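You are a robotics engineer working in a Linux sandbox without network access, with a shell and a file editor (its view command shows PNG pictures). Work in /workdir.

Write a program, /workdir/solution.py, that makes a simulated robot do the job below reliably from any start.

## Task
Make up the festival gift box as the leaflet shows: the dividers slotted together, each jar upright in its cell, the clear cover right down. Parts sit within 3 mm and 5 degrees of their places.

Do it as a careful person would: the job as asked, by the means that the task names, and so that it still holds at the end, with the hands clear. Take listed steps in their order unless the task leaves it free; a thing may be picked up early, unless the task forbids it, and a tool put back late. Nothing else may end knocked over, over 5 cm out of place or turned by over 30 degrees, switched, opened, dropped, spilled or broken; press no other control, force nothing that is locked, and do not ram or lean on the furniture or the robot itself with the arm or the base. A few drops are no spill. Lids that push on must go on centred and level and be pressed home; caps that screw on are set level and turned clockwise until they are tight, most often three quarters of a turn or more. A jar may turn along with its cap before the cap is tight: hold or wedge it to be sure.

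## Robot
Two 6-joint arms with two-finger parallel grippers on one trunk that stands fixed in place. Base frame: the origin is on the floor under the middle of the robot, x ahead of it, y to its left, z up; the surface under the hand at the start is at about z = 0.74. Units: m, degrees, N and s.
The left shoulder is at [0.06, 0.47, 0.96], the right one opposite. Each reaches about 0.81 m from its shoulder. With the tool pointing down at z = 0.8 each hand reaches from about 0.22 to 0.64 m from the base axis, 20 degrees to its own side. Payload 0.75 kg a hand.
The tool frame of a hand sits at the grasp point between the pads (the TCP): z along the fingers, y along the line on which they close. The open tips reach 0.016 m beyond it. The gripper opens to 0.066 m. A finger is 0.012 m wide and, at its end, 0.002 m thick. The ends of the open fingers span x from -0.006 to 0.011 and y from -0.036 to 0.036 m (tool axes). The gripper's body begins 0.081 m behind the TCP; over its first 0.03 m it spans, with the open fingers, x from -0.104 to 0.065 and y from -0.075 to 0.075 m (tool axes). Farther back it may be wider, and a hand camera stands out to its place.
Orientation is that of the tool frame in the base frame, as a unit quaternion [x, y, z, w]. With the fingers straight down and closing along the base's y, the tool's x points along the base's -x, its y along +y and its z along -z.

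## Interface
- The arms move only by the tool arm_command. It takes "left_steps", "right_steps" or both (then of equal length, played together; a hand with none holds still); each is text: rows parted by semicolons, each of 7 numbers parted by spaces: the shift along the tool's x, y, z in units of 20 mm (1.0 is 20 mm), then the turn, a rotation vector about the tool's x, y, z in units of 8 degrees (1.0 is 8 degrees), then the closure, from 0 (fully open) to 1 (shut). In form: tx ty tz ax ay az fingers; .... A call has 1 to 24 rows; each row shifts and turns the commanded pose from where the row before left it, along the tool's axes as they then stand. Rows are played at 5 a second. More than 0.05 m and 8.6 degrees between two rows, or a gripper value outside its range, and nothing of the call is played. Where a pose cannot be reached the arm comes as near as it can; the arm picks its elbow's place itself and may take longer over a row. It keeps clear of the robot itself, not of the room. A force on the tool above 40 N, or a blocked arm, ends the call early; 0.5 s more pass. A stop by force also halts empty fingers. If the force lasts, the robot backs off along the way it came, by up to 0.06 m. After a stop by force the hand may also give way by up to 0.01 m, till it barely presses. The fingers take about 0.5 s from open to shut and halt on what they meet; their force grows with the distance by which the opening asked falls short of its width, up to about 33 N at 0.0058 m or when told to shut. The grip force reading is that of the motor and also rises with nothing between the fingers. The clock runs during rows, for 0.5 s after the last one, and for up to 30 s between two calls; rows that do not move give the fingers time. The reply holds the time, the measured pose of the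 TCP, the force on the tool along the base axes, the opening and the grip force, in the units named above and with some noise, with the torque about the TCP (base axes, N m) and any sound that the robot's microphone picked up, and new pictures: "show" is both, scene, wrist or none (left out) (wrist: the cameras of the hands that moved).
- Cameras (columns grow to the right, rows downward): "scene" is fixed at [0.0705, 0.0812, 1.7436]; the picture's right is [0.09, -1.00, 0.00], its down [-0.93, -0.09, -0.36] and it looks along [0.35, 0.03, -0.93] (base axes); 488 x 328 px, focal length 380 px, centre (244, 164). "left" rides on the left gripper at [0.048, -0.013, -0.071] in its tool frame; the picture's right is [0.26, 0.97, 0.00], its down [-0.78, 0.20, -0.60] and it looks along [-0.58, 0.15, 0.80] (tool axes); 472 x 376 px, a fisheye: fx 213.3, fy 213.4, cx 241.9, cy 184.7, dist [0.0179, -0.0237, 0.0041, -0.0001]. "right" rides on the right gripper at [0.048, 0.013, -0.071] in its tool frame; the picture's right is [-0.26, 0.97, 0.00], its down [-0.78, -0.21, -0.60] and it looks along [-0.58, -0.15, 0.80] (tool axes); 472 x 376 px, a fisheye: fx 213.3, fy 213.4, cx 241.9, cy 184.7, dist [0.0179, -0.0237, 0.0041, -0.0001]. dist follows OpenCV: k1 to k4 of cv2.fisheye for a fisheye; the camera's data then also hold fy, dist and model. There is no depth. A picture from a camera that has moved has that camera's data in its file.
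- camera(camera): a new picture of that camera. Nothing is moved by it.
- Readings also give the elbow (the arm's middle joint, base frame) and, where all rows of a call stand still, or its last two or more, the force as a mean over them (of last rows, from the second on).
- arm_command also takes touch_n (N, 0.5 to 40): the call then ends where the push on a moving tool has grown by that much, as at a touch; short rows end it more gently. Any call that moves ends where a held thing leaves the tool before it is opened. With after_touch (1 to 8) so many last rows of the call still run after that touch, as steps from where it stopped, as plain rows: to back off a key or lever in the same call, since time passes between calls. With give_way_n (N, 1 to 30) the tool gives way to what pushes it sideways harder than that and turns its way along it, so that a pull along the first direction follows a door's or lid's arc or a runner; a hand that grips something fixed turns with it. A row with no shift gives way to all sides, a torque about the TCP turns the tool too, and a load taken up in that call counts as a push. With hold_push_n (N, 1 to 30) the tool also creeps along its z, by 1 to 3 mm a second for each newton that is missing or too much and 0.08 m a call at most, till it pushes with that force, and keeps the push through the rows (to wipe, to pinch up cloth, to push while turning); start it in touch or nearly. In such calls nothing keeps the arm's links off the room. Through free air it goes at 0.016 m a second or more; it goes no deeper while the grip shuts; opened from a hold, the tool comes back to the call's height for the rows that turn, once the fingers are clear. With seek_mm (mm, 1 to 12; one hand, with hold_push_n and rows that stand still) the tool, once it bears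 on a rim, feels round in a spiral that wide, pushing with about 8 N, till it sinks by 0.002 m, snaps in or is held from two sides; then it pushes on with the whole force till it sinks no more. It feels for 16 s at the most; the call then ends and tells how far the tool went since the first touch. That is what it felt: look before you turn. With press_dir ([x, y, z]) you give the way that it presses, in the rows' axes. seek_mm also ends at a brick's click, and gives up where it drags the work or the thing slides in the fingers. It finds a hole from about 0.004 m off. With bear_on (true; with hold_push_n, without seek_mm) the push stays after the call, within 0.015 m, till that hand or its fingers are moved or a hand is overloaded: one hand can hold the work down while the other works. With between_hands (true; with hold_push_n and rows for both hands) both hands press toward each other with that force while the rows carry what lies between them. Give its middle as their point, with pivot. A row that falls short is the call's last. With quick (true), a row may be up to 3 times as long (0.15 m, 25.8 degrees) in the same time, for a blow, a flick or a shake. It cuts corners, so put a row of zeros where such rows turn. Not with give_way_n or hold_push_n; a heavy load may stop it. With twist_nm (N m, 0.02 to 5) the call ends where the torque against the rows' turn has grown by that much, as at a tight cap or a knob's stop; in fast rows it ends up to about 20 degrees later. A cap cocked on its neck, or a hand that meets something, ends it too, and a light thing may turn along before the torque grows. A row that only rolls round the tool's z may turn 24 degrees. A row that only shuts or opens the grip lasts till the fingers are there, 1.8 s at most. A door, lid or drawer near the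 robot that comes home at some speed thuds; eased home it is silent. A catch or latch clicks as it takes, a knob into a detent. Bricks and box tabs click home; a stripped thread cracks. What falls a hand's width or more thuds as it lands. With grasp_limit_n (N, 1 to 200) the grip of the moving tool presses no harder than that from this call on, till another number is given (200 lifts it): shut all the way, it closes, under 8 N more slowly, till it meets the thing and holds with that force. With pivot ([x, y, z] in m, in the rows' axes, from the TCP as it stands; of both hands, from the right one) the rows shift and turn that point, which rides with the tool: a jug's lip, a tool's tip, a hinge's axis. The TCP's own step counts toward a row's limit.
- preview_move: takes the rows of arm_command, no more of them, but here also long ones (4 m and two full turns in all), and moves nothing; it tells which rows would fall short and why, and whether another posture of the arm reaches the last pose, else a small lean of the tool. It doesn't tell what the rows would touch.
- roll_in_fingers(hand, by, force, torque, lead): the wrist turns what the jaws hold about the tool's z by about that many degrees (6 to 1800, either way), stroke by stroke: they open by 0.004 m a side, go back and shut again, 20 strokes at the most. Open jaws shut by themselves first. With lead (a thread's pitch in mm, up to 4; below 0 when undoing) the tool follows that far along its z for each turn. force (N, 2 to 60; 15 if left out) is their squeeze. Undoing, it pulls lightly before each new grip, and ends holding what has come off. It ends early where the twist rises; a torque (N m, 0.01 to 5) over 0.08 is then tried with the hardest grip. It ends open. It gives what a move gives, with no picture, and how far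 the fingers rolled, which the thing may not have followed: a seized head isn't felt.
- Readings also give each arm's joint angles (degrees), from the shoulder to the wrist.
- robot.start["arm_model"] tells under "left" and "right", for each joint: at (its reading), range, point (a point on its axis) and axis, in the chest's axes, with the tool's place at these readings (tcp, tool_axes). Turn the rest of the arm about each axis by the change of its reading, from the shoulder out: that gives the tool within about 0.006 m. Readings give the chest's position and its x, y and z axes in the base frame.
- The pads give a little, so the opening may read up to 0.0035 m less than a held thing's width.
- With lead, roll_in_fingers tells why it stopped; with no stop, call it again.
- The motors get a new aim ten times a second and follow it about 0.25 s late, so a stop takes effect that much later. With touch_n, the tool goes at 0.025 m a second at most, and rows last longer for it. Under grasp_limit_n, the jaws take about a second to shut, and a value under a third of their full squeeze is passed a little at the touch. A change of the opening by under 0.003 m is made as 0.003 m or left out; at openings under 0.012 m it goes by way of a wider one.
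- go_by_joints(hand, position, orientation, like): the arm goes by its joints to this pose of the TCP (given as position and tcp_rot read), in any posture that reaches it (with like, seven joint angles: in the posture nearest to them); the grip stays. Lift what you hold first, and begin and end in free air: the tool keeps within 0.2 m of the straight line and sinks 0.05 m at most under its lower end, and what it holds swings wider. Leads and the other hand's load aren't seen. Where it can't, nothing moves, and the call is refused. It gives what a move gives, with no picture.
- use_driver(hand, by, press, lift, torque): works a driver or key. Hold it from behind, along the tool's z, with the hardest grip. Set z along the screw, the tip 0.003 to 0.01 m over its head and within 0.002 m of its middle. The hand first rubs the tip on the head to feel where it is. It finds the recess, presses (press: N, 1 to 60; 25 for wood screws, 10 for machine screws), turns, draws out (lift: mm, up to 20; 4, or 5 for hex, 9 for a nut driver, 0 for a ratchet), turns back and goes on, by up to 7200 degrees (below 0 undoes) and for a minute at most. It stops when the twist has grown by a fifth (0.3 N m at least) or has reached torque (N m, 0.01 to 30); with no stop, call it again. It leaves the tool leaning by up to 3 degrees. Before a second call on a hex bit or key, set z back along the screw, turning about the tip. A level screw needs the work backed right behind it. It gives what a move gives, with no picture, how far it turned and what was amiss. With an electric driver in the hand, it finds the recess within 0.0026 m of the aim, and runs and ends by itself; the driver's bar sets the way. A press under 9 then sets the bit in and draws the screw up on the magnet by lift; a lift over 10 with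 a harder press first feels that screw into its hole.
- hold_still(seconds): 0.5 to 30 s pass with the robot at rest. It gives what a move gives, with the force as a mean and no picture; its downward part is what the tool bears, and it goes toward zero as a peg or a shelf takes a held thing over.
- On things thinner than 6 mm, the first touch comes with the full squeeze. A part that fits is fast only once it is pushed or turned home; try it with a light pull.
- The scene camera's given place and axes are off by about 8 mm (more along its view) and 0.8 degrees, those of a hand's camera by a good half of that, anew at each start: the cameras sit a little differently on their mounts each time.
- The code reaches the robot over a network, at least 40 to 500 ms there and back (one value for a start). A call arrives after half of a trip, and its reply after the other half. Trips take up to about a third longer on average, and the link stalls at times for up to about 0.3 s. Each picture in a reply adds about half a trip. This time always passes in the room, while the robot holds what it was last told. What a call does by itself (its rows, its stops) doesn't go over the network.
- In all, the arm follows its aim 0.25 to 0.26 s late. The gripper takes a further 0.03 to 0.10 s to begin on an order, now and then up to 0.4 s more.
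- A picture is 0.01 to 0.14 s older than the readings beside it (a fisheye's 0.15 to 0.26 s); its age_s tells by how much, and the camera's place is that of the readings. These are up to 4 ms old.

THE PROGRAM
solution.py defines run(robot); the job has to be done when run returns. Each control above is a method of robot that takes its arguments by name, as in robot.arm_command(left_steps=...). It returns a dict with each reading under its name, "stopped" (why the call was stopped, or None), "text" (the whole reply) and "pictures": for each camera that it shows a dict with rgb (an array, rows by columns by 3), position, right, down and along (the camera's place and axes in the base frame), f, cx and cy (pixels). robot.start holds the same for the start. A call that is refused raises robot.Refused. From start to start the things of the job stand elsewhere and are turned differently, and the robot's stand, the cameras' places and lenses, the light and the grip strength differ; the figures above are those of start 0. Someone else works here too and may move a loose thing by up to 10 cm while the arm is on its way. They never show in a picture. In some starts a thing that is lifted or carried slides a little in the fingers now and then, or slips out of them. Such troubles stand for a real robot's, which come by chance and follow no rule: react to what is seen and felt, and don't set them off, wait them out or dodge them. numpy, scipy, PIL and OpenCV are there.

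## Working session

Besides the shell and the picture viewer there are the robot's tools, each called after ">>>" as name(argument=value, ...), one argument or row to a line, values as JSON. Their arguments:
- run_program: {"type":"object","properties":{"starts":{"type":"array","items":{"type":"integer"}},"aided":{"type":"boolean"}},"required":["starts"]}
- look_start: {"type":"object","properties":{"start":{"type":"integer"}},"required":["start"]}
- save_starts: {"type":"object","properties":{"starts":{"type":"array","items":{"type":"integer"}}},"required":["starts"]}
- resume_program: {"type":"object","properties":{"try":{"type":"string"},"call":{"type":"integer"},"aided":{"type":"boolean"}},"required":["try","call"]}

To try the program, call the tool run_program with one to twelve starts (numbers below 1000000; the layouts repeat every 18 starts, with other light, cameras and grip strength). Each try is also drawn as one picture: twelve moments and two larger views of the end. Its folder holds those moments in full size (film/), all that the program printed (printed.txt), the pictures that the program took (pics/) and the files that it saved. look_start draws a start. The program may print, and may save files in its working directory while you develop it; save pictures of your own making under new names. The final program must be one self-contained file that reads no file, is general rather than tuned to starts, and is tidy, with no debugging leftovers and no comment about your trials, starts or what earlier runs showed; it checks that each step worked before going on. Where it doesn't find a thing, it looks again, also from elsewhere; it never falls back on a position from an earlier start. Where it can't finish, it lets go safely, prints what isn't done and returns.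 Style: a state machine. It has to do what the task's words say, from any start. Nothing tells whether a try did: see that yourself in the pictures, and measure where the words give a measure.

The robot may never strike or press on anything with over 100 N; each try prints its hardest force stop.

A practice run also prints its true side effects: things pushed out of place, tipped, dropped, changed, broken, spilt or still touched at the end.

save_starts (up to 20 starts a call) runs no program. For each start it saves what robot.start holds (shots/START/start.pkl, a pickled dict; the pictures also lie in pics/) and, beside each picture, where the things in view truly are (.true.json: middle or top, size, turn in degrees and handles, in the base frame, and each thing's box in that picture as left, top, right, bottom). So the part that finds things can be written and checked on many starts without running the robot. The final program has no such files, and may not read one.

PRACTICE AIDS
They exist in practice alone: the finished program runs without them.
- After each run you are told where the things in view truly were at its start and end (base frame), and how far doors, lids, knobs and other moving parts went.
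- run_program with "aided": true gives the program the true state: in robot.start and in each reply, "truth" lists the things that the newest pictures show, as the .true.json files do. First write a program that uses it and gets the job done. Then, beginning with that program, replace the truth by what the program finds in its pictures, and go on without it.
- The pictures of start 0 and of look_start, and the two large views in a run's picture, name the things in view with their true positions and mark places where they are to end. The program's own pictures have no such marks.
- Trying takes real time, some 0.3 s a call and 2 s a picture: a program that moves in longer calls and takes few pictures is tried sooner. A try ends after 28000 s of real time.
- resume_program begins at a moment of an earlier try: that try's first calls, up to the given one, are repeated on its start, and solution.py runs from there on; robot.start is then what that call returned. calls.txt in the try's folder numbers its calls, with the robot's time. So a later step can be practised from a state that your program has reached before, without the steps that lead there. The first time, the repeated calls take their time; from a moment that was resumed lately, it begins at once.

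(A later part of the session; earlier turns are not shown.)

View /workdir/v/a.png

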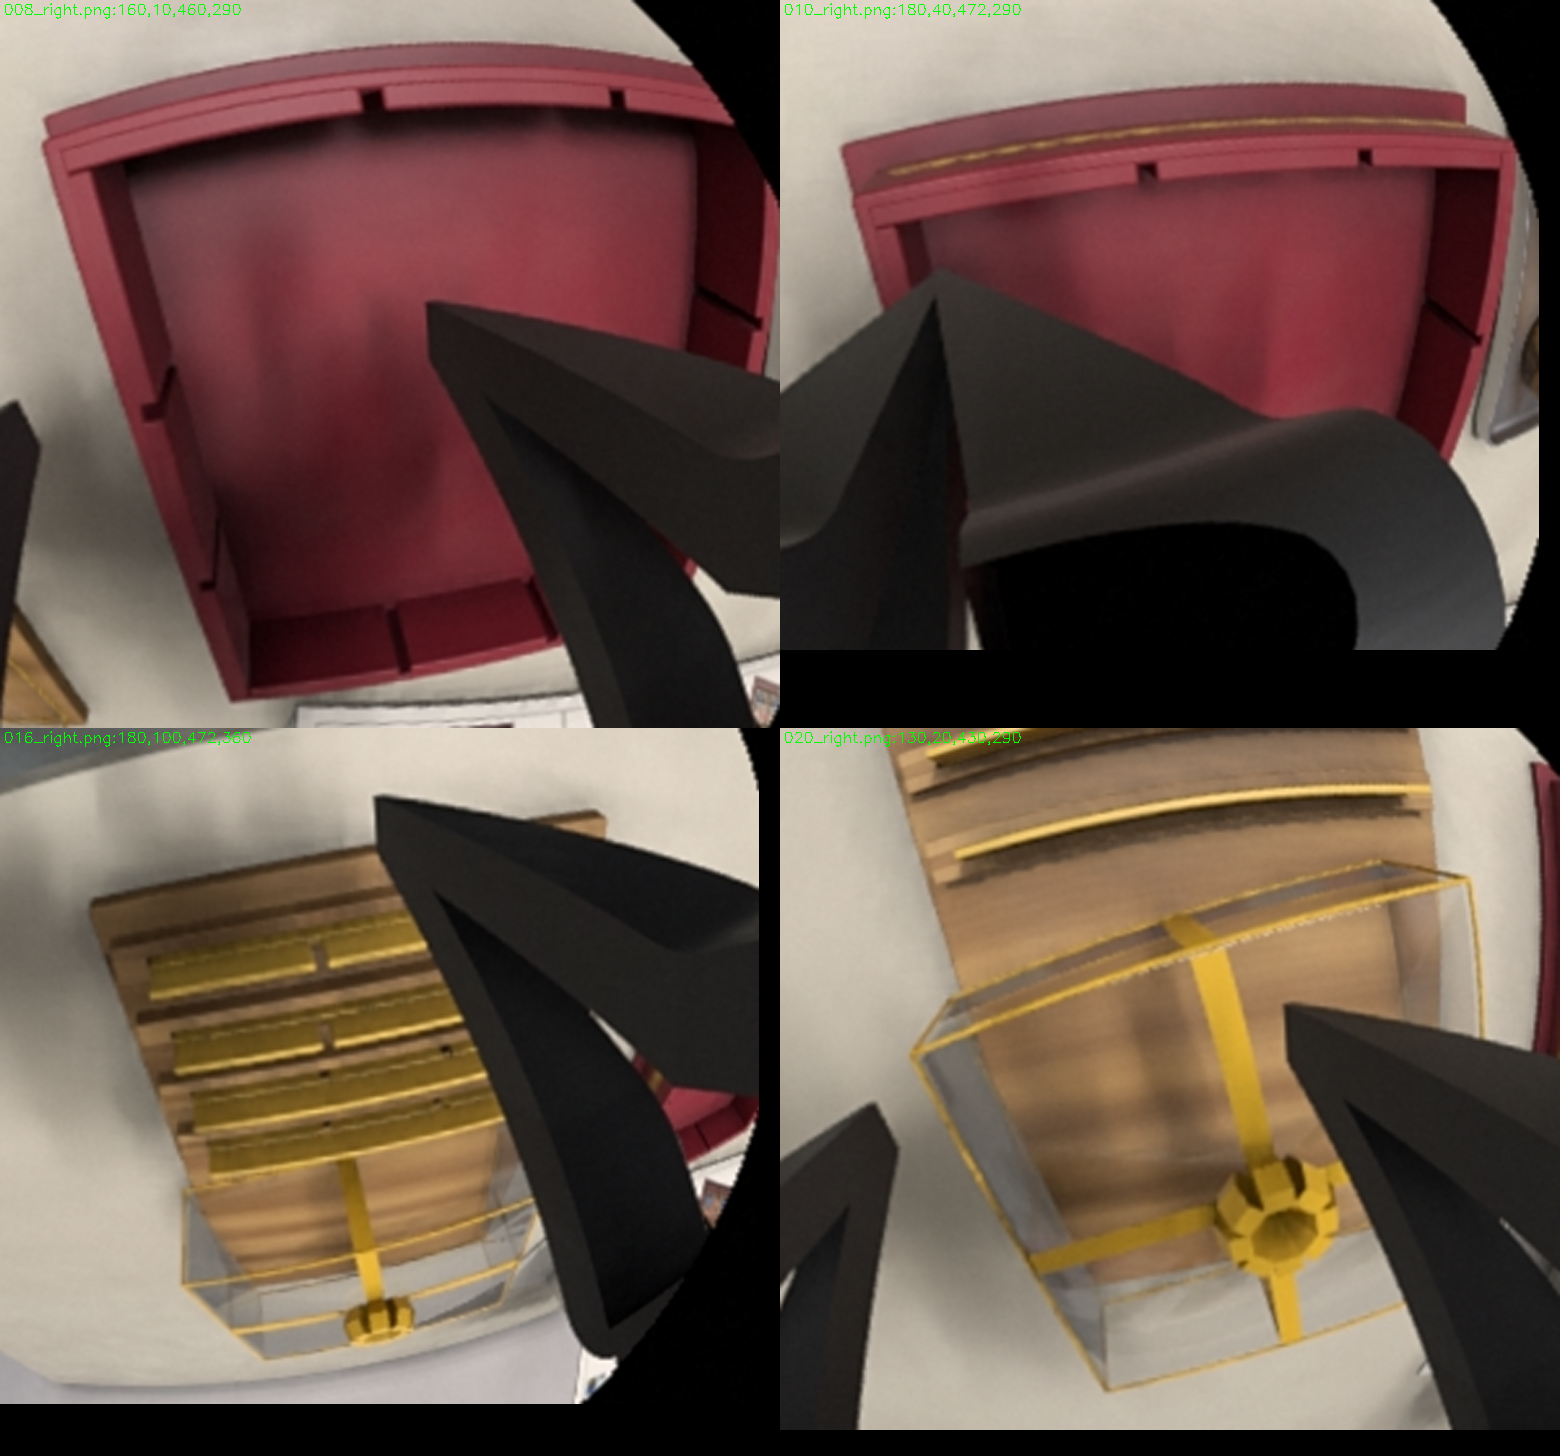

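```bash
cd /workdir; cat > kin.py <<'E'
import numpy as np
from scipy.spatial.transform import Rotation as Ro
def rot(v): return Ro.from_rotvec(v).as_matrix()
def logR(R): return Ro.from_matrix(R).as_rotvec()
def down(yaw, pitch=0):
    return Ro.from_euler('z', yaw, degrees=True).as_matrix() @ np.diag([-1., 1, -1]) @ Ro.from_euler('y', pitch, degrees=True).as_matrix()
class Kin:
    def __init__(s, m, chest=(0,0,0.96)):
        k=[0,1,3,4,5,6]
        s.q0=np.radians(np.array(m['at'])[k]); s.lim=np.radians(np.array(m['range'])[k])
        s.pt=np.array(m['point'])[k]+chest; s.ax=np.array(m['axis'])[k]; s.ax/=np.linalg.norm(s.ax,axis=1)[:,None]
        s.p0=np.array(m['tcp'])+chest; s.R0=Ro.from_matrix(np.array(m['tool_axes']).T).as_matrix()
    def fk(s,q):
        R=np.eye(3);t=np.zeros(3);A=[];P=[]
        for i in range(6):
            A.append(R@s.ax[i]);P.append(R@s.pt[i]+t)
            Ri=rot(s.ax[i]*(q[i]-s.q0[i]))
            t=t+R@(s.pt[i]-Ri@s.pt[i]);R=R@Ri
        p=R@s.p0+t;A=np.array(A);P=np.array(P)
        return p,R@s.R0,np.vstack([np.cross(A,p-P).T,A.T])
    def ik(s,p,R,q):
        q=np.array(q,float)
        for _ in range(60):
            a,B,J=s.fk(q)
            e=np.r_[p-a,0.2*logR(R@B.T)];J=J*np.array([1,1,1,.2,.2,.2])[:,None]
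            if np.linalg.norm(e)<1e-6:break
            d=np.linalg.solve(J.T@J+1e-6*np.eye(6),J.T@e)
            q=q+d*min(1,0.3/np.abs(d).max())
        return q,np.linalg.norm(e)
E
cat > solution.py <<'E'
import numpy as np, pickle, sys
sys.path.insert(0,'/workdir')
E
cat kin.py >> solution.py
cat >> solution.py <<'E'
class Arm:
    def __init__(s, robot, side, log):
        s.r, s.side, s.log = robot, side, log
        s.k=Kin(robot.start['arm_model'][side])
        s.take(robot.start)
        s.cp, s.cR = s.p.copy(), s.R.copy()
        s.g = 0
        s.cq=s.q.copy()
    def take(s, d):
        s.p = np.array(d[s.side + '_position']); s.R = Ro.from_quat(d[s.side + '_tcp_rot']).as_matrix(); s.d = d
        s.q=np.radians(np.array(d[s.side+'_joint angles'])[[0,1,3,4,5,6]])
    def goq(s,q,**kw):
        p,R,_=s.k.fk(q); return s.go(p,R,**kw)
    def go(s, p, R, g=None, show=None, step=0.03, still=0, **kw):
        if g is not None: s.g = g
        p = np.array(p, float)
        rv = Ro.from_matrix(s.cR.T @ R).as_rotvec()
        n = int(max(1, np.ceil(np.linalg.norm(p - s.cp) / step), np.ceil(np.degrees(np.linalg.norm(rv)) / 8)))
        rows = []
        Rk = s.cR
        for k in range(n):
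            t = Rk.T @ (p - s.cp) / n / 0.02
            rows.append(list(t) + list(np.degrees(rv) / n / 8) + [s.g])
            Rk = Rk @ Ro.from_rotvec(rv / n).as_matrix()
        rows += [[0] * 6 + [s.g]] * still
        for i in range(0, len(rows), 24):
            a = {s.side + '_steps': '; '.join(' '.join('%.5f' % v for v in r) for r in rows[i:i + 24])}
            if show and i + 24 >= len(rows): a['show'] = show
            d = s.r.arm_command(**a, **kw)
        s.cp, s.cR = p, R
        s.take(d)
        s.cq,e=s.k.ik(p,R,s.q)
        qm,_=s.k.ik(s.p,s.R,s.q)
        s.log.append(dict(side=s.side, cp=p, cR=R, cq=s.cq, qm=qm, d=d))
        print(len(s.log), s.side[0], 'cq', np.degrees(s.cq).round(2), 'q-cq', np.degrees(qm-s.cq).round(2), 'e', ((s.p - p) * 1000).round(1), 'F', d[s.side + '_ft_force'], d['stopped'], 'IKFAIL' if e>1e-4 else '')
        return d

def run(robot):
    np.set_printoptions(suppress=True, linewidth=200)
    log = []
    L, Rr = Arm(robot, 'left', log), Arm(robot, 'right', log)
    L.go([0.30, 0.40, 0.98], down(0))
    Rr.go([0.36, -0.05, 0.86], down(0), show='wrist', still=2)
    q0=Rr.cq.copy()
    for j in range(6):
        for a in [0.5,1,1.5,2,3,3.2,3.4,3.0,2.5,2,1,0,-1,-2,-2.2,-2.4,0]:
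            q=q0.copy(); q[j]+=np.radians(a)
            Rr.goq(q, show='wrist' if a in (3.4,2,-2.4,0,-1) else None)
    robot.hold_still(seconds=5); Rr.goq(q)
    robot.hold_still(seconds=20); Rr.goq(q)
    pickle.dump(log, open('log.pkl', 'wb'))
E
```

```text
(no output)
```

>>> run_program(
  starts=[0],
  aided=true,
)

```text
start 0: the program ran to its end; ended at 131 s after 108 calls; force stops 0; side effects: none; picture: runs/004_start0/film.png
truly, at the start (base frame, m): gift box middle [0.461, 0.048, 0.757], turned -90.0 degrees; card divider middle [0.281, -0.218, 0.764], turned -90.0 degrees; card divider middle [0.316, -0.218, 0.764], turned -90.0 degrees; card divider middle [0.351, -0.218, 0.764], turned -90.0 degrees; card divider middle [0.386, -0.218, 0.764], turned -90.0 degrees; aloo sev jar middle [0.392, 0.283, 0.77], turned -109.0 degrees; ratlami sev jar middle [0.453, 0.357, 0.77], turned -72.0 degrees; aloo sev jar middle [0.317, 0.344, 0.77], turned -85.0 degrees; ratlami sev jar middle [0.331, 0.209, 0.77], turned -98.0 degrees; gathiya jar middle [0.466, 0.222, 0.77], turned -61.0 degrees; ratlami sev jar middle [0.459, 0.29, 0.77], turned -74.0 degrees; aloo sev jar middle [0.324, 0.277, 0.77], turned -87.0 degrees; ratlami sev jar middle [0.398, 0.215, 0.77], turned -100.0 degrees; aloo sev jar middle [0.385, 0.351, 0.77], turned -63.0 degrees; clear cover middle [0.514, -0.223, 0.789], turned -173.0 degrees; divider board middle [0.431, -0.218, 0.749], turned -90.0 degrees
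truly, at the end (base frame, m): gift box middle [0.461, 0.048, 0.757], turned -90.0 degrees; card divider middle [0.281, -0.218, 0.764], turned -90.0 degrees; card divider middle [0.316, -0.218, 0.764], turned -90.0 degrees; card divider middle [0.351, -0.218, 0.764], turned -90.0 degrees; card divider middle [0.386, -0.218, 0.764], turned -90.0 degrees; aloo sev jar middle [0.392, 0.283, 0.77], turned -109.0 degrees; ratlami sev jar middle [0.453, 0.357, 0.77], turned -72.0 degrees; aloo sev jar middle [0.317, 0.344, 0.77], turned -85.0 degrees; ratlami sev jar middle [0.331, 0.209, 0.77], turned -98.0 degrees; gathiya jar middle [0.466, 0.222, 0.77], turned -61.0 degrees; ratlami sev jar middle [0.459, 0.29, 0.77], turned -74.0 degrees; aloo sev jar middle [0.324, 0.277, 0.77], turned -87.0 degrees; ratlami sev jar middle [0.398, 0.215, 0.77], turned -100.0 degrees; aloo sev jar middle [0.385, 0.351, 0.77], turned -63.0 degrees; clear cover middle [0.514, -0.223, 0.789], turned -173.0 degrees; divider board middle [0.431, -0.218, 0.749], turned -90.0 degrees
 [-2.0, -2.2, 0.1] None 
88 r cq [54.45 38.36 70.82  0.04 70.85 54.89] q-cq [ 0.   -0.09 -0.3   0.01 -0.02 -0.5 ] e [1.  1.5 2.3] F [1.1, 2.5, 0.6] None 
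89 r cq [54.45 38.36 70.82  0.04 70.85 55.39] q-cq [-0.04 -0.08 -0.3   0.28  0.   -0.44] e [0.5 1.7 2.2] F [-2.0, -1.9, 0.1] None 
90 r cq [54.45 38.36 70.82  0.04 70.85 55.89] q-cq [-0.02 -0.05 -0.33 -0.06  0.06  0.11] e [1.2 1.1 2.1] F [1.4, 1.6, 0.3] None 
91 r cq [54.45 38.36 70.82  0.04 70.85 56.39] q-cq [-0.02 -0.   -0.36  0.11  0.01 -0.22] e [0.9 1.6 1.8] F [3.6, 5.2, 1.5] None 
92 r cq [54.45 38.36 70.82  0.04 70.85 57.39] q-cq [-0.05 -0.02 -0.34  0.27 -0.02 -0.62] e [0.7 1.8 1.9] F [0.3, 1.6, -0.1] None 
93 r cq [54.45 38.36 70.82  0.04 70.85 57.59] q-cq [-0.02  0.02 -0.41  0.21  0.1  -0.77] e [0.6 1.7 1.8] F [1.8, 3.4, 0.9] None 
94 r cq [54.45 38.36 70.82  0.04 70.85 57.79] q-cq [-0.07 -0.03 -0.22 -0.06 -0.06  0.11] e [1.5 0.7 1.4] F [-1.3, -2.9, -0.9] None 
95 r cq [54.45 38.36 70.82  0.04 70.85 57.39] q-cq [-0.04 -0.   -0.3   0.04  0.04  0.27] e [1.  1.  1.5] F [0.7, -0.2, 0.6] None 
96 r cq [54.45 38.36 70.82  0.04 70.85 56.89] q-cq [-0.05 -0.01 -0.26  0.04  0.02  0.54] e [1.  0.9 1.4] F [0.9, 0.6, 0.7] None 
97 r cq [54.45 38.36 70.82  0.04 70.85 56.39] q-cq [-0.03 -0.02 -0.27  0.17  0.26  0.32] e [0.1 0.6 1.5] F [-0.5, -1.4, 0.8] None 
98 r cq [54.45 38.36 70.82  0.04 70.85 55.39] q-cq [-0.03 -0.06 -0.16  0.07  0.13  0.33] e [0.3 0.4 1.4] F [2.1, 1.6, 1.3] None 
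99 r cq [54.45 38.36 70.82  0.04 70.85 54.39] q-cq [-0.01 -0.01 -0.25  0.    0.26  0.45] e [0.3 0.3 1.3] F [1.4, 0.9, 1.3] None 
100 r cq [54.45 38.36 70.82  0.04 70.85 53.39] q-cq [-0.01 -0.01 -0.25 -0.    0.26  0.19] e [0.3 0.3 1.3] F [0.3, 1.1, 0.2] None 
101 r cq [54.45 38.36 70.82  0.04 70.85 52.39] q-cq [-0.01 -0.02 -0.21 -0.    0.23  0.5 ] e [0.3 0.2 1.2] F [1.0, 0.8, 0.2] None 
102 r cq [54.45 38.36 70.82  0.04 70.85 52.19] q-cq [ 0.01 -0.06 -0.11 -0.1   0.1   0.52] e [0.4 0.1 1.1] F [0.6, -0.1, 0.5] None 
103 r cq [54.45 38.36 70.82  0.04 70.85 51.99] q-cq [ 0.03  0.   -0.23 -0.17  0.25  0.54] e [0.4 0.1 1.1] F [0.0, 1.0, 0.5] None 
104 r cq [54.45 38.36 70.82  0.04 70.85 54.39] q-cq [ 0.01  0.02 -0.24 -0.07  0.31 -0.43] e [0.2 0.  1. ] F [-3.7, -4.8, -0.4] None 
105 r cq [54.45 38.36 70.82  0.04 70.85 54.39] q-cq [-0.01 -0.02  0.02  0.07 -0.09 -0.26] e [0.  0.3 0.1] F [2.4, 2.7, 0.4] None 
106 r cq [54.45 38.36 70.82  0.04 70.85 54.39] q-cq [-0.05  0.03  0.07  0.17 -0.12 -0.33] e [-0.1  0.1 -0.6] F [0.6, 1.0, -0.3] None
```

```bash
cd /workdir; cat > a1.py <<'E'
import pickle,numpy as np
np.set_printoptions(suppress=True, linewidth=200)
log=pickle.load(open('runs/004_start0/log.pkl','rb'))
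for i,l in enumerate(log[1:71]):
    q=np.array(l['d']['right_joint angles'])[[0,1,3,4,5,6]]
    print(i, (np.degrees(l['cq']-log[1]['cq'])).round(1), (q-np.degrees(l['cq'])).round(1), ((np.array(l['d']['right_position'])-l['cp'])*1000).round(1), l['d']['t'])
E
python3 a1.py; python3 -c "import matplotlib; print(matplotlib.__version__)"; which gcc g++ ; pip list 2>/dev/null | head -40
```

```text
0 [0. 0. 0. 0. 0. 0.] [ 0.1  0.6 -0.1 -0.   0.1 -0.2] [-1.  -0.8 -5.2] 3.7
1 [ 0.5 -0.   0.   0.  -0.   0. ] [-0.3  0.6 -0.1 -0.   0.1 -0.1] [ 1.8 -2.8 -4.8] 4.8
2 [ 1. -0.  0.  0. -0. -0.] [-0.1  0.6 -0.1 -0.1  0.2  0.1] [ 1.1 -2.1 -5. ] 5.7
3 [ 1.5 -0.   0.   0.  -0.   0. ] [-0.2  0.6 -0.2  0.2  0.2  0. ] [ 1.  -2.  -4.8] 6.6
4 [ 2. -0.  0.  0. -0.  0.] [-0.1  0.6 -0.2 -0.   0.2  0.1] [ 0.6 -1.6 -5. ] 7.5
5 [ 3. -0.  0.  0. -0.  0.] [-0.3  0.6 -0.2  0.1  0.2 -0.1] [ 1.9 -2.1 -4.8] 8.5
6 [ 3.2 -0.   0.   0.  -0.   0. ] [-0.1  0.6 -0.2 -0.   0.2  0.1] [ 1.3 -1.7 -4.8] 9.4
7 [ 3.4 -0.   0.   0.  -0.   0. ] [-0.2  0.6 -0.2 -0.   0.3  0.1] [ 1.7 -2.3 -4.7] 10.3
8 [ 3. -0.  0. -0. -0. -0.] [ 0.2  0.6 -0.  -0.   0.   0. ] [-1.3 -0.2 -5.6] 11.3
9 [ 2.5 -0.   0.  -0.  -0.  -0. ] [ 0.2  0.5 -0.  -0.   0.1  0. ] [-1.5 -0.9 -5.2] 12.2
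10 [ 2. -0.  0.  0. -0. -0.] [ 0.3  0.5  0.1 -0.  -0.3 -0.1] [-1.9 -0.  -5.6] 13.1
11 [ 1. -0.  0.  0. -0. -0.] [ 0.3  0.4  0.2 -0.   0.  -0.1] [-2.7 -0.3 -5.1] 14.2
12 [ 0. -0.  0.  0. -0. -0.] [ 0.5  0.4  0.1 -0.1  0.1 -0.1] [-3.6  0.4 -4.6] 15.1
13 [-1. -0.  0. -0. -0.  0.] [ 0.3  0.3  0.2  0.2  0.  -0.1] [-3.5  0.4 -4.2] 16.1
14 [-2. -0.  0. -0. -0. -0.] [ 0.5  0.3  0.2  0.1  0.  -0.1] [-4.1  0.9 -4.1] 17.2
15 [-2.2 -0.   0.  -0.  -0.  -0. ] [ 0.5  0.3  0.2 -0.   0.   0. ] [-4.3  1.  -3.8] 18.1
16 [-2.4 -0.   0.  -0.  -0.   0. ] [0.3 0.3 0.1 0.2 0.2 0. ] [-3.1  0.4 -2.9] 19.0
17 [-0. -0.  0.  0. -0. -0.] [-0.1  0.4 -0.2  0.2  0.3  0.1] [-0.1 -1.2 -2.6] 20.1
18 [-0.   0.5  0.   0.  -0.  -0. ] [-0.  -0.1 -0.1  0.1  0.2  0.1] [ 0.4 -0.1  1.9] 21.1
19 [ 0.  1.  0.  0. -0.  0.] [-0.  -0.6 -0.1  0.1  0.   0.1] [1.3 1.2 6.1] 22.0
20 [ 0.   1.5  0.  -0.  -0.   0. ] [-0.  -1.1 -0.1  0.1 -0.1  0.1] [ 2.2  2.4 10.1] 22.9
21 [ 0.  2.  0.  0. -0.  0.] [-0.  -0.9 -0.1  0.2 -0.2  0.1] [1.7 2.1 8.4] 23.8
22 [ 0.  3.  0. -0. -0.  0.] [-0.  -1.  -0.1 -0.1 -0.1  0.3] [2.3 2.2 9.4] 24.8
23 [ 0.   3.2  0.  -0.  -0.   0. ] [-0.  -1.1 -0.1 -0.1 -0.1  0.3] [2.1 2.1 9.7] 25.7
24 [ 0.   3.4  0.  -0.  -0.   0. ] [-0.  -0.8 -0.  -0.1  0.   0.3] [1.4 1.3 6.6] 26.6
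25 [-0.  3.  0.  0. -0. -0.] [-0.  -0.4 -0.   0.1  0.   0.3] [0.5 0.8 3.1] 27.6
26 [ 0.   2.5  0.  -0.  -0.   0. ] [ 0.1  0.2 -0.1  0.1  0.2  0.1] [-0.3 -0.7 -1.2] 28.6
27 [ 0.  2.  0. -0. -0. -0.] [ 0.1  0.6 -0.1  0.1  0.2  0.1] [-1.  -1.4 -5.5] 29.6
28 [-0.  1.  0.  0. -0. -0.] [ 0.1  1.6 -0.1  0.1  0.3  0.1] [ -2.   -2.8 -14. ] 30.6
29 [-0. -0.  0.  0. -0. -0.] [ 0.1  1.8 -0.2  0.1  0.3  0.2] [ -2.3  -2.7 -15.6] 31.5
30 [-0. -1.  0.  0. -0. -0.] [ 0.1  1.8 -0.2 -0.   0.3  0.2] [ -1.9  -2.5 -15. ] 32.5
31 [-0. -2.  0.  0. -0. -0.] [ 0.1  1.9 -0.3 -0.   0.5  0.2] [ -2.   -2.7 -16.1] 33.5
32 [-0.  -2.2  0.   0.  -0.  -0. ] [ 0.1  1.7 -0.3 -0.   0.4  0.2] [ -1.7  -2.1 -14.6] 34.4
33 [-0.  -2.4  0.   0.  -0.  -0. ] [ 0.1  1.9 -0.5 -0.   0.7  0.2] [ -1.8  -2.2 -14.9] 35.3
34 [-0. -0.  0.  0. -0. -0.] [ 0.1 -0.5 -0.1  0.2  0.   0.2] [0.2 1.3 4.6] 36.4
35 [-0.  -0.   0.5  0.  -0.  -0. ] [ 0.1 -0.5  0.1  0.2 -0.3  0.1] [0.  1.1 3.3] 37.4
36 [-0. -0.  1.  0. -0. -0.] [ 0.1 -0.5  0.3  0.2 -0.3  0.1] [-0.5  0.6  2.7] 38.4
37 [-0.  -0.   1.5  0.  -0.  -0. ] [ 0.1 -0.5 -0.2  0.2 -0.1  0.1] [0.7 2.3 4.9] 39.3
38 [-0. -0.  2.  0. -0. -0.] [ 0.1 -0.5 -0.3  0.3  0.2  0.1] [0.5 1.7 5.1] 40.2
39 [-0. -0.  3.  0. -0.  0.] [ 0.1 -0.4 -0.8  0.1  0.3  0.1] [2.2 3.9 7.4] 41.2
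40 [-0.  -0.   3.2  0.  -0.  -0. ] [ 0.1 -0.4 -0.5  0.1  0.2  0.1] [1.1 2.4 5.4] 42.1
41 [-0.  -0.   3.4  0.  -0.   0. ] [ 0.1 -0.4 -0.6  0.1  0.2  0.1] [1.6 3.1 6.1] 43.0
42 [-0. -0.  3.  0. -0. -0.] [ 0.1 -0.4 -0.2  0.1  0.3  0.1] [0.5 1.  3.8] 44.0
43 [-0.  -0.   2.5  0.  -0.  -0. ] [ 0.1 -0.4 -0.   0.1  0.3  0.1] [-0.5 -0.3  3.3] 44.9
44 [-0. -0.  2.  0. -0. -0.] [-0.  -0.4  0.1  0.3  0.3 -0.1] [-0.7 -0.2  2.8] 45.9
45 [-0. -0.  1.  0. -0. -0.] [-0.  -0.4 -0.   0.2  0.2 -0.1] [-0.2 -0.1  3.1] 47.0
46 [-0. -0.  0.  0. -0. -0.] [-0.  -0.4  0.1  0.1  0.3 -0.1] [-0.4 -1.   2.7] 47.9
47 [-0. -0. -1.  0. -0.  0.] [-0.  -0.4  0.5  0.1  0.1 -0.1] [-1.5 -2.4  0.6] 48.9
48 [-0. -0. -2.  0. -0. -0.] [-0.  -0.4 -0.   0.2  0.3 -0.1] [-0.3 -0.3  3.3] 50.0
49 [-0.  -0.  -2.2  0.  -0.  -0. ] [-0.  -0.4 -0.   0.2  0.3 -0.1] [-0.1 -0.3  3.7] 50.9
50 [-0.  -0.  -2.4  0.  -0.  -0. ] [-0.  -0.4 -0.   0.2  0.3 -0.1] [-0.3 -0.6  3.5] 51.8
51 [-0. -0.  0.  0. -0. -0.] [-0.  -0.3 -0.7  0.2  0.2 -0.1] [1.7 2.4 6. ] 52.8
52 [-0.  -0.   0.   0.5 -0.  -0. ] [-0.  -0.3 -0.6  0.2  0.2 -0.2] [1.2 2.1 5.4] 53.8
53 [ 0. -0.  0.  1. -0.  0.] [-0.  -0.3 -0.3 -0.   0.  -0.2] [1.5 1.1 3.9] 54.7
54 [ 0.  -0.   0.   1.5 -0.  -0. ] [-0.  -0.3 -0.2 -0.   0.2 -0.1] [1.  0.6 3.7] 55.6
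55 [ 0. -0.  0.  2. -0.  0.] [-0.  -0.3 -0.3 -0.4  0.3  0. ] [ 1.8 -0.2  3.8] 56.5
56 [ 0. -0.  0.  3. -0.  0.] [-0.  -0.3 -0.3 -0.3  0.2  0.2] [ 2.1 -0.   3.6] 57.5
57 [ 0.  -0.   0.   3.2 -0.   0. ] [-0.  -0.3 -0.3 -0.3  0.2  0.2] [1.5 0.2 3.6] 58.5
58 [ 0.  -0.   0.   3.4 -0.   0. ] [-0.  -0.3 -0.3 -0.3  0.2  0.2] [1.6 0.2 3.7] 59.4
59 [-0. -0.  0.  3. -0. -0.] [-0.  -0.3 -0.3  0.1  0.2  0.2] [0.6 1.  3.7] 60.4
60 [-0.  -0.   0.   2.5 -0.  -0. ] [-0.  -0.2 -0.4  0.2  0.3  0. ] [0.2 1.4 3.7] 61.3
61 [-0. -0.  0.  2. -0. -0.] [-0.  -0.2 -0.3  0.4  0.3  0. ] [-0.1  1.6  3.7] 62.2
62 [-0. -0.  0.  1. -0. -0.] [-0.  -0.2 -0.3  0.2  0.1 -0.2] [0.3 1.3 3.1] 63.3
63 [-0. -0.  0.  0. -0. -0.] [-0.  -0.2 -0.2  0.4 -0.1 -0.1] [-0.1  1.8  2.6] 64.2
64 [-0. -0.  0. -1. -0. -0.] [-0.  -0.2 -0.1  0.2 -0.1  0.1] [0.6 1.2 2.3] 65.2
65 [-0. -0.  0. -2. -0. -0.] [-0.  -0.2 -0.1  0.1  0.1  0. ] [0.4 0.7 2.1] 66.2
66 [-0.  -0.   0.  -2.2 -0.  -0. ] [-0.  -0.2 -0.2  0.2  0.1  0. ] [0.1 1.  2.2] 67.2
67 [-0.  -0.   0.  -2.4 -0.  -0. ] [-0.  -0.2 -0.2  0.4  0.1  0. ] [-0.4  1.4  2.1] 68.2
68 [ 0. -0.  0. -0. -0.  0.] [-0.  -0.2 -0.2 -0.4  0.1  0. ] [ 2.2 -0.1  2.6] 69.2
69 [ 0.  -0.   0.  -0.   0.5  0. ] [-0.  -0.2 -0.2  0.2 -0.2 -0.2] [0.7 1.9 2.3] 70.3Traceback (most recent call last):
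  File "<string>", line 1, in <module>
    import matplotlib; print(matplotlib.__version__)
    ^^^^^^^^^^^^^^^^^
ModuleNotFoundError: No module named 'matplotlib'
which: no gcc in (/usr/local/sbin:/usr/local/bin:/usr/sbin:/usr/bin:/sbin:/bin)
which: no g++ in (/usr/local/sbin:/usr/local/bin:/usr/sbin:/usr/bin:/sbin:/bin)
```

```bash
cd /workdir; python3 - <<'E'
s=open('solution.py').read()
s=s[:s.index('def run(robot)')]
open('base0.py','w').write(s)
s+='''def run(robot):
    np.set_printoptions(suppress=True, linewidth=200)
    log = []
    Rr = Arm(robot, 'right', log)
    Rr.go([0.36, -0.05, 0.90], down(0))
    Rr.go([0.36, -0.05, 0.86], down(0))
    out=[]
    def rec(tag,d):
        Rr.take(d)
        out.append((tag,d['t'],((Rr.p-Rr.cp)*1000).round(1),(np.degrees(Rr.q-Rr.cq)).round(1),d['right_ft_force']))
    for i in range(20): rec('hold',robot.hold_still(seconds=0.5))
    for i in range(15): rec('zero',robot.arm_command(right_steps='0 0 0 0 0 0 0'))
    for i in range(8): rec('hold',robot.hold_still(seconds=3))
    for i in range(25): rec('dn1',Rr.go(Rr.cp-[0,0,0.001], down(0)))
    for i in range(8): rec('hold',robot.hold_still(seconds=0.5))
    for i in range(10): rec('x+.5',Rr.go(Rr.cp+[0.0005,0,0], down(0)))
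    for i in range(10): rec('y+.5',Rr.go(Rr.cp+[0,0.0005,0], down(0)))
    for i in range(5): rec('hold',robot.hold_still(seconds=0.5))
    print(robot.camera(camera='right')['text'])
    print(robot.preview_move(right_steps='-5 5 0 0 0 0 0')['text'])
    pickle.dump(out, open('out.pkl', 'wb'))
'''
open('solution.py','w').write(s)
E
```

```text
(no output)
```

>>> run_program(
  starts=[0],
)

```text
start 0: the program ran to its end; ended at 126 s after 105 calls; force stops 0; side effects: none; picture: runs/005_start0/film.png
truly, at the start (base frame, m): gift box middle [0.461, 0.048, 0.757], turned -90.0 degrees; card divider middle [0.281, -0.218, 0.764], turned -90.0 degrees; card divider middle [0.316, -0.218, 0.764], turned -90.0 degrees; card divider middle [0.351, -0.218, 0.764], turned -90.0 degrees; card divider middle [0.386, -0.218, 0.764], turned -90.0 degrees; aloo sev jar middle [0.392, 0.283, 0.77], turned -109.0 degrees; ratlami sev jar middle [0.453, 0.357, 0.77], turned -72.0 degrees; aloo sev jar middle [0.317, 0.344, 0.77], turned -85.0 degrees; ratlami sev jar middle [0.331, 0.209, 0.77], turned -98.0 degrees; gathiya jar middle [0.466, 0.222, 0.77], turned -61.0 degrees; ratlami sev jar middle [0.459, 0.29, 0.77], turned -74.0 degrees; aloo sev jar middle [0.324, 0.277, 0.77], turned -87.0 degrees; ratlami sev jar middle [0.398, 0.215, 0.77], turned -100.0 degrees; aloo sev jar middle [0.385, 0.351, 0.77], turned -63.0 degrees; clear cover middle [0.514, -0.223, 0.789], turned -173.0 degrees; divider board middle [0.431, -0.218, 0.749], turned -90.0 degrees
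truly, at the end (base frame, m): gift box middle [0.461, 0.048, 0.757], turned -90.0 degrees; card divider middle [0.281, -0.218, 0.764], turned -90.0 degrees; card divider middle [0.316, -0.218, 0.764], turned -90.0 degrees; card divider middle [0.351, -0.218, 0.764], turned -90.0 degrees; card divider middle [0.386, -0.218, 0.764], turned -90.0 degrees; aloo sev jar middle [0.392, 0.283, 0.77], turned -109.0 degrees; ratlami sev jar middle [0.453, 0.357, 0.77], turned -72.0 degrees; aloo sev jar middle [0.317, 0.344, 0.77], turned -85.0 degrees; ratlami sev jar middle [0.331, 0.209, 0.77], turned -98.0 degrees; gathiya jar middle [0.466, 0.222, 0.77], turned -61.0 degrees; ratlami sev jar middle [0.459, 0.29, 0.77], turned -74.0 degrees; aloo sev jar middle [0.324, 0.277, 0.77], turned -87.0 degrees; ratlami sev jar middle [0.398, 0.215, 0.77], turned -100.0 degrees; aloo sev jar middle [0.385, 0.351, 0.77], turned -63.0 degrees; clear cover middle [0.514, -0.223, 0.789], turned -173.0 degrees; divider board middle [0.431, -0.218, 0.749], turned -90.0 degrees
7  0.9  6.4] F [-2.2, -2.8, 1.3] None 
31 r cq [54.27 40.51 71.95  0.04 67.56 54.21] q-cq [ 0.14 -0.79  0.18  0.02  0.2  -0.2 ] e [-1.1  0.8  6.3] F [-4.5, -6.2, 1.1] None 
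32 r cq [54.22 40.57 71.84  0.04 67.61 54.16] q-cq [ 0.09 -0.63  0.12  0.04  0.26 -0.27] e [-0.9  0.4  5.1] F [-6.1, -7.7, 0.3] None 
33 r cq [54.18 40.63 71.74  0.04 67.66 54.12] q-cq [ 0.12 -0.63  0.14  0.04  0.24 -0.25] e [-1.1  0.5  5. ] F [-6.1, -7.1, 0.5] None 
34 r cq [54.13 40.69 71.63  0.04 67.71 54.07] q-cq [ 0.12 -0.72  0.29  0.12  0.09 -0.27] e [-1.4  0.6  5.1] F [-5.9, -6.9, 0.8] None 
35 r cq [54.09 40.75 71.52  0.04 67.77 54.03] q-cq [ 0.07 -0.78  0.4   0.12  0.04 -0.32] e [-1.2  0.1  5.1] F [-5.0, -7.9, -0.6] None 
36 r cq [54.05 40.81 71.41  0.04 67.82 53.98] q-cq [ 0.13 -0.63  0.24  0.12  0.05 -0.26] e [-1.3  0.8  4.6] F [-6.7, -9.3, 0.4] None 
37 r cq [54.   40.86 71.3   0.04 67.87 53.94] q-cq [ 0.05 -0.65  0.17  0.12  0.14 -0.34] e [-0.7  0.5  5.1] F [-6.5, -8.9, -0.6] None 
38 r cq [54.03 40.95 71.15  0.04 67.94 53.97] q-cq [ 0.05 -0.73  0.3   0.02  0.02 -0.3 ] e [-0.5  0.2  5.2] F [-4.7, -7.7, -0.7] None 
39 r cq [54.07 41.03 71.    0.04 68.01 54.  ] q-cq [ 0.02 -0.79  0.4   0.02 -0.02 -0.33] e [-0.4 -0.2  5.2] F [-5.1, -7.1, 0.3] None 
40 r cq [54.1  41.11 70.84  0.04 68.08 54.04] q-cq [-0.04 -0.8   0.32  0.02  0.07 -0.39] e [ 0.1 -0.4  5.7] F [-7.7, -9.1, -0.2] None 
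41 r cq [54.13 41.19 70.69  0.04 68.15 54.07] q-cq [-0.1  -0.91  0.51  0.09 -0.1  -0.47] e [ 0.2 -0.7  5.8] F [-6.1, -8.6, 0.0] None 
42 r cq [54.16 41.27 70.54  0.04 68.22 54.1 ] q-cq [-0.09 -0.74  0.25  0.02  0.07 -0.33] e [ 0.6 -0.5  5.5] F [-7.0, -8.5, -1.1] None 
43 r cq [54.19 41.35 70.38  0.04 68.29 54.13] q-cq [-0.12 -0.77  0.33  0.02  0.03 -0.47] e [ 0.7 -0.8  5.4] F [-5.5, -8.7, -0.4] None 
44 r cq [54.23 41.44 70.23  0.04 68.36 54.16] q-cq [-0.14 -0.7   0.25  0.02  0.04 -0.49] e [ 1.  -0.7  5.2] F [-5.6, -10.2, 0.7] None 
45 r cq [54.26 41.52 70.07  0.04 68.44 54.2 ] q-cq [-0.16 -0.76  0.33  0.02  0.01 -0.51] e [ 1.  -1.   5.3] F [-5.7, -9.1, 0.2] None 
46 r cq [54.29 41.6  69.92  0.04 68.51 54.23] q-cq [-0.19 -0.75  0.25  0.02  0.09 -0.54] e [ 1.3 -1.   5.6] F [-6.6, -8.5, 0.0] None 
47 r cq [54.32 41.68 69.76  0.04 68.58 54.26] q-cq [-0.21 -0.79  0.28  0.02  0.09 -0.56] e [ 1.4 -1.2  5.8] F [-5.9, -9.7, 0.1] None 
taken
right hand would fall short: row 1 (row 1: joint 2 at its end (1 is at the shoulder); short by 0.064 m and 0.0 degrees; no clear posture reaches the last pose from here)
```

```bash
cd /workdir; python3 -c "
import pickle,glob,numpy as np
np.set_printoptions(suppress=True, linewidth=200)
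for o in pickle.load(open(sorted(glob.glob('runs/*/out.pkl'))[-1],'rb')): print(*o[:4])
"
```

```text
hold 3.5 [0.9 2.  9.1] [ 0.1 -0.8 -0.4  0.1  0.4 -0.2]
hold 4.7 [0.8 1.8 8.6] [ 0.1 -0.8 -0.4  0.1  0.4 -0.2]
hold 5.9 [0.6 1.5 8. ] [ 0.1 -0.7 -0.3  0.1  0.4 -0.2]
hold 7.1 [0.5 1.4 7.7] [ 0.1 -0.7 -0.3  0.1  0.4 -0.2]
hold 8.3 [0.5 1.  7.4] [ 0.1 -0.7 -0.3  0.1  0.4 -0.2]
hold 9.5 [0.4 0.9 7. ] [ 0.1 -0.7 -0.2  0.1  0.3 -0.2]
hold 10.7 [0.5 0.9 6.6] [ 0.1 -0.7 -0.2  0.1  0.3 -0.2]
hold 11.9 [0.4 0.8 6.3] [ 0.1 -0.6 -0.2  0.1  0.3 -0.2]
hold 13.1 [0.4 0.7 6.1] [ 0.1 -0.6 -0.2  0.1  0.3 -0.2]
hold 14.3 [0.3 0.7 5.9] [-0.  -0.6 -0.2  0.1  0.3 -0.2]
hold 15.5 [0.3 0.6 5.7] [-0.  -0.6 -0.2  0.1  0.3 -0.2]
hold 16.7 [0.3 0.6 5.5] [-0.  -0.6 -0.1  0.1  0.3 -0.2]
hold 17.9 [0.6 0.4 5.4] [-0.  -0.6 -0.1  0.1  0.3 -0.2]
hold 19.1 [0.6 0.4 5.3] [-0.  -0.6 -0.1  0.1  0.3 -0.2]
hold 20.3 [0.5 0.3 5.1] [-0.  -0.5 -0.1  0.1  0.3 -0.2]
hold 21.5 [0.5 0.3 4.9] [-0.  -0.5 -0.1  0.1  0.3 -0.3]
hold 22.7 [0.4 0.4 4.8] [-0.  -0.5 -0.1  0.1  0.2 -0.3]
hold 23.9 [0.4 0.3 4.6] [-0.  -0.5 -0.1  0.1  0.2 -0.3]
hold 25.1 [0.4 0.3 4.5] [-0.  -0.5 -0.1  0.1  0.2 -0.3]
hold 26.3 [0.4 0.3 4.4] [-0.  -0.5 -0.1  0.1  0.2 -0.3]
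zero 27.2 [0.4 0.3 4.3] [-0.  -0.5 -0.1  0.1  0.2 -0.3]
zero 28.1 [0.3 0.1 4.1] [-0.  -0.5 -0.1  0.1  0.2 -0.3]
zero 29.0 [0.3 0.1 4. ] [-0.  -0.4 -0.1  0.1  0.2 -0.3]
zero 29.9 [0.3 0.1 3.9] [-0.  -0.4 -0.1  0.1  0.2 -0.3]
zero 30.8 [0.3 0.1 3.8] [-0.  -0.4 -0.1  0.1  0.2 -0.3]
zero 31.8 [0.3 0.1 3.7] [-0.  -0.4 -0.1  0.1  0.2 -0.3]
zero 32.7 [0.3 0.1 3.7] [-0.  -0.4 -0.1  0.1  0.2 -0.3]
zero 33.6 [0.3 0.1 3.6] [-0.  -0.4 -0.1  0.1  0.2 -0.3]
zero 34.5 [0.3 0.2 3.5] [-0.  -0.4 -0.1  0.1  0.2 -0.3]
zero 35.4 [0.3 0.2 3.4] [-0.  -0.4 -0.1  0.1  0.2 -0.3]
zero 36.3 [0.3 0.2 3.4] [-0.  -0.4 -0.1  0.1  0.2 -0.3]
zero 37.2 [0.3 0.2 3.3] [-0.  -0.4 -0.1  0.1  0.2 -0.3]
zero 38.1 [0.3 0.2 3.2] [-0.  -0.4 -0.1  0.1  0.2 -0.3]
zero 39.0 [0.3 0.2 3.1] [-0.  -0.4 -0.1  0.1  0.2 -0.3]
zero 39.9 [0.3 0.2 3.1] [-0.  -0.3 -0.1  0.1  0.2 -0.3]
hold 43.6 [ 0.4 -0.1  2.9] [-0.  -0.3 -0.1  0.1  0.2 -0.3]
hold 47.3 [ 0.4 -0.1  2.7] [-0.  -0.3 -0.1  0.1  0.2 -0.3]
hold 51.0 [ 0.3 -0.1  2.5] [-0.  -0.3 -0.1  0.1  0.2 -0.3]
hold 54.7 [ 0.2 -0.2  2.4] [-0.  -0.2 -0.1  0.1  0.2 -0.3]
hold 58.4 [ 0.2 -0.3  2.2] [-0.  -0.2 -0.1  0.1  0.2 -0.3]
hold 62.1 [ 0.2 -0.3  2. ] [-0.  -0.2 -0.1  0.1  0.2 -0.3]
hold 65.8 [ 0.2 -0.3  1.9] [-0.  -0.2 -0.1  0.1  0.2 -0.3]
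hold 69.5 [ 0.4 -0.3  1.5] [-0.  -0.2 -0.1  0.1  0.2 -0.3]
dn1 70.4 [ 0.4 -0.3  2.5] [-0.  -0.2 -0.2  0.1  0.4 -0.3]
dn1 71.3 [ 0.3 -0.3  3.4] [-0.  -0.3 -0.3  0.1  0.5 -0.3]
dn1 72.2 [ 0.3 -0.3  4.3] [-0.  -0.4 -0.3  0.1  0.7 -0.3]
dn1 73.1 [0.5 0.6 5.5] [-0.  -0.3 -0.3  0.1  0.5 -0.3]
dn1 74.0 [0.9 1.1 6.3] [-0.  -0.4 -0.4  0.1  0.5 -0.3]
dn1 74.9 [0.9 1.1 7. ] [-0.  -0.5 -0.4  0.1  0.6 -0.3]
dn1 75.8 [0.9 1.  7.6] [-0.  -0.6 -0.5  0.1  0.6 -0.3]
dn1 76.7 [1.2 1.4 8.4] [-0.  -0.6 -0.6  0.1  0.6 -0.3]
dn1 77.7 [1.4 1.8 8.6] [-0.  -0.6 -0.5  0.1  0.5 -0.3]
dn1 78.5 [1.6 2.1 9.2] [-0.  -0.7 -0.6  0.1  0.6 -0.3]
dn1 79.5 [1.5 1.9 9.6] [-0.  -0.8 -0.6  0.1  0.6 -0.3]
dn1 80.4 [1.4 1.8 8.6] [-0.  -0.6 -0.6  0.1  0.6 -0.3]
dn1 81.3 [1.6 2.2 9.2] [-0.  -0.6 -0.7  0.1  0.7 -0.3]
dn1 82.2 [1.7 2.  8.4] [-0.  -0.5 -0.8  0.1  0.6 -0.3]
dn1 83.1 [1.6 2.  9.1] [-0.  -0.6 -0.8  0.1  0.8 -0.3]
dn1 84.0 [1.6 2.4 9.4] [-0.  -0.7 -0.7  0.1  0.7 -0.3]
dn1 84.9 [1.7 2.5 9.8] [-0.  -0.7 -0.7  0.1  0.6 -0.3]
dn1 85.8 [1.1 1.7 8.3] [-0.  -0.6 -0.5  0.1  0.6 -0.3]
dn1 86.7 [1.1 2.1 8.4] [-0.  -0.7 -0.4  0.1  0.4 -0.3]
dn1 87.6 [1.2 2.2 8.9] [-0.  -0.8 -0.4  0.1  0.4 -0.3]
dn1 88.5 [1.  2.  9.5] [-0.  -0.9 -0.4  0.1  0.5 -0.3]
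dn1 89.4 [0.9 1.5 8.5] [-0.  -0.7 -0.4  0.1  0.5 -0.3]
dn1 90.3 [1.1 1.8 9.2] [-0.  -0.8 -0.5  0.1  0.6 -0.3]
dn1 91.3 [1.1 1.5 8.1] [-0.  -0.6 -0.5  0.1  0.6 -0.3]
dn1 92.2 [1.2 1.8 8.9] [-0.  -0.7 -0.6  0.1  0.7 -0.3]
hold 93.4 [1.2 1.7 8.6] [-0.  -0.7 -0.5  0.1  0.6 -0.3]
hold 94.5 [1.1 1.6 8.2] [-0.  -0.7 -0.5  0.1  0.6 -0.3]
hold 95.8 [1.1 1.5 8. ] [-0.  -0.6 -0.5  0.1  0.6 -0.3]
hold 96.9 [1.1 1.5 7.7] [-0.  -0.6 -0.5  0.1  0.6 -0.3]
hold 98.1 [0.8 1.1 7.3] [-0.  -0.6 -0.5  0.1  0.6 -0.3]
hold 99.3 [0.8 1.1 7.1] [-0.  -0.6 -0.5  0.1  0.6 -0.3]
hold 100.5 [0.8 1.  6.9] [-0.  -0.6 -0.5  0.1  0.6 -0.3]
hold 101.7 [0.8 1.  6.8] [-0.  -0.5 -0.4  0.1  0.5 -0.3]
x+.5 102.6 [0.2 1.  6.6] [-0.  -0.5 -0.3  0.1  0.5 -0.2]
x+.5 103.5 [-0.2  0.9  6.5] [ 0.  -0.6 -0.2  0.1  0.4 -0.2]
x+.5 104.5 [-0.7  0.9  6.4] [ 0.1 -0.7 -0.1  0.1  0.4 -0.2]
x+.5 105.4 [-1.1  0.8  6.3] [ 0.1 -0.7  0.   0.1  0.3 -0.2]
x+.5 106.3 [-0.9  0.4  5.1] [ 0.1 -0.7  0.1  0.1  0.3 -0.3]
x+.5 107.2 [-1.1  0.5  5. ] [ 0.1 -0.6  0.2  0.1  0.2 -0.2]
x+.5 108.1 [-1.4  0.6  5.1] [ 0.2 -0.7  0.2  0.1  0.2 -0.2]
x+.5 109.0 [-1.2  0.1  5.1] [ 0.1 -0.7  0.3  0.1  0.1 -0.2]
x+.5 109.9 [-1.3  0.8  4.6] [ 0.2 -0.6  0.2  0.1  0.1 -0.2]
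x+.5 110.8 [-0.7  0.5  5.1] [ 0.1 -0.7  0.1  0.1  0.1 -0.2]
y+.5 111.7 [-0.5  0.2  5.2] [ 0.1 -0.6  0.3  0.1  0.2 -0.3]
y+.5 112.6 [-0.4 -0.2  5.2] [ 0.  -0.7  0.3  0.1  0.1 -0.3]
y+.5 113.5 [ 0.1 -0.4  5.7] [ 0.  -0.8  0.3  0.1  0.1 -0.3]
y+.5 114.5 [ 0.2 -0.7  5.8] [-0.  -0.8  0.3  0.1  0.1 -0.4]
y+.5 115.3 [ 0.6 -0.5  5.5] [-0.1 -0.8  0.3  0.1  0.1 -0.4]
y+.5 116.3 [ 0.7 -0.8  5.4] [-0.1 -0.8  0.3  0.1  0.  -0.4]
y+.5 117.2 [ 1.  -0.7  5.2] [-0.1 -0.6  0.3  0.1  0.  -0.5]
y+.5 118.1 [ 1.  -1.   5.3] [-0.2 -0.7  0.3  0.1  0.1 -0.5]
y+.5 119.0 [ 1.3 -1.   5.6] [-0.2 -0.7  0.2  0.1  0.2 -0.5]
y+.5 119.9 [ 1.4 -1.2  5.8] [-0.2 -0.8  0.2  0.1  0.1 -0.6]
hold 121.1 [ 1.4 -1.   5.8] [-0.2 -0.8  0.2  0.1  0.1 -0.6]
hold 122.3 [ 1.3 -0.7  6. ] [-0.2 -0.7  0.1  0.1  0.1 -0.6]
hold 123.5 [ 1.3 -0.5  6. ] [-0.1 -0.7  0.1  0.1  0.2 -0.6]
hold 124.7 [ 1.3 -0.4  6.1] [-0.1 -0.7  0.   0.1  0.2 -0.6]
hold 125.9 [ 1.4 -0.2  6.1] [-0.1 -0.7  0.   0.1  0.2 -0.6]
```

```bash
cd /workdir; cp base0.py solution.py; cat >> solution.py <<'E'
def run(robot):
    np.set_printoptions(suppress=True, linewidth=200)
    log = []
    L, Rr = Arm(robot, 'left', log), Arm(robot, 'right', log)
    Rr.go([0.33, -0.218, 0.92], down(0))
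    L.go([0.461, 0.131, 0.88], down(0), g=0.5, show='wrist')
    L.go([0.461, 0.131, 0.81], down(0), g=0.5, show='wrist')
    L.go([0.461, 0.131, 0.768], down(0), g=0.5, show='wrist')
    L.go([0.461, 0.131, 0.768], down(0), g=1, still=3, show='both')
    print(L.d['text'])
    L.go([0.365, 0.09, 0.770], down(0), step=0.01, show='both')
    L.go([0.365, 0.09, 0.770], down(0), g=0.6, still=3)
    L.go([0.365, 0.09, 0.90], down(0), show='both')
    L.go([0.33, 0.33, 0.92], down(0), g=0)
    d=robot.camera(camera='scene')
    b=[t for t in d['truth'] if t['name']=='gift box'][0]; print(b); b=np.array(b['centre'])
    Rr.go([b[0], b[1], 0.86], down(0), show='wrist', still=2)
    Rr.go([b[0], b[1], 0.81], down(0), show='wrist', still=2)
    Rr.go([b[0]-0.035, b[1]-0.0, 0.77], down(0), g=0.3, show='wrist', still=2)
    Rr.go([b[0]-0.035, b[1]-0.025, 0.77], down(0), show='wrist', still=2)
    Rr.go([b[0], b[1], 0.77], down(0), show='wrist', still=2)
    Rr.go([b[0], b[1], 0.83], down(0),g=0)
    Rr.go([b[0], b[1]-0.01, 0.82], down(90), show='wrist', still=2)
    Rr.go([b[0], b[1]-0.035, 0.77], down(90),g=0.3, show='wrist', still=2)
    Rr.go([b[0], b[1]-0.035, 0.84], down(90),g=0)
    Rr.go([b[0]-0.02, b[1]-0.05, 0.83], down(45), show='wrist', still=2)
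    Rr.go([0.30, -0.218, 0.88], down(90), show='wrist', still=2)
    Rr.go([0.281, -0.218, 0.82], down(90), g=0.6, show='wrist', still=2)
    Rr.go([0.281, -0.218, 0.79], down(90), g=0.6, show='wrist', still=2)
    pickle.dump(log, open('log.pkl', 'wb'))
E
```

```text
(no output)
```

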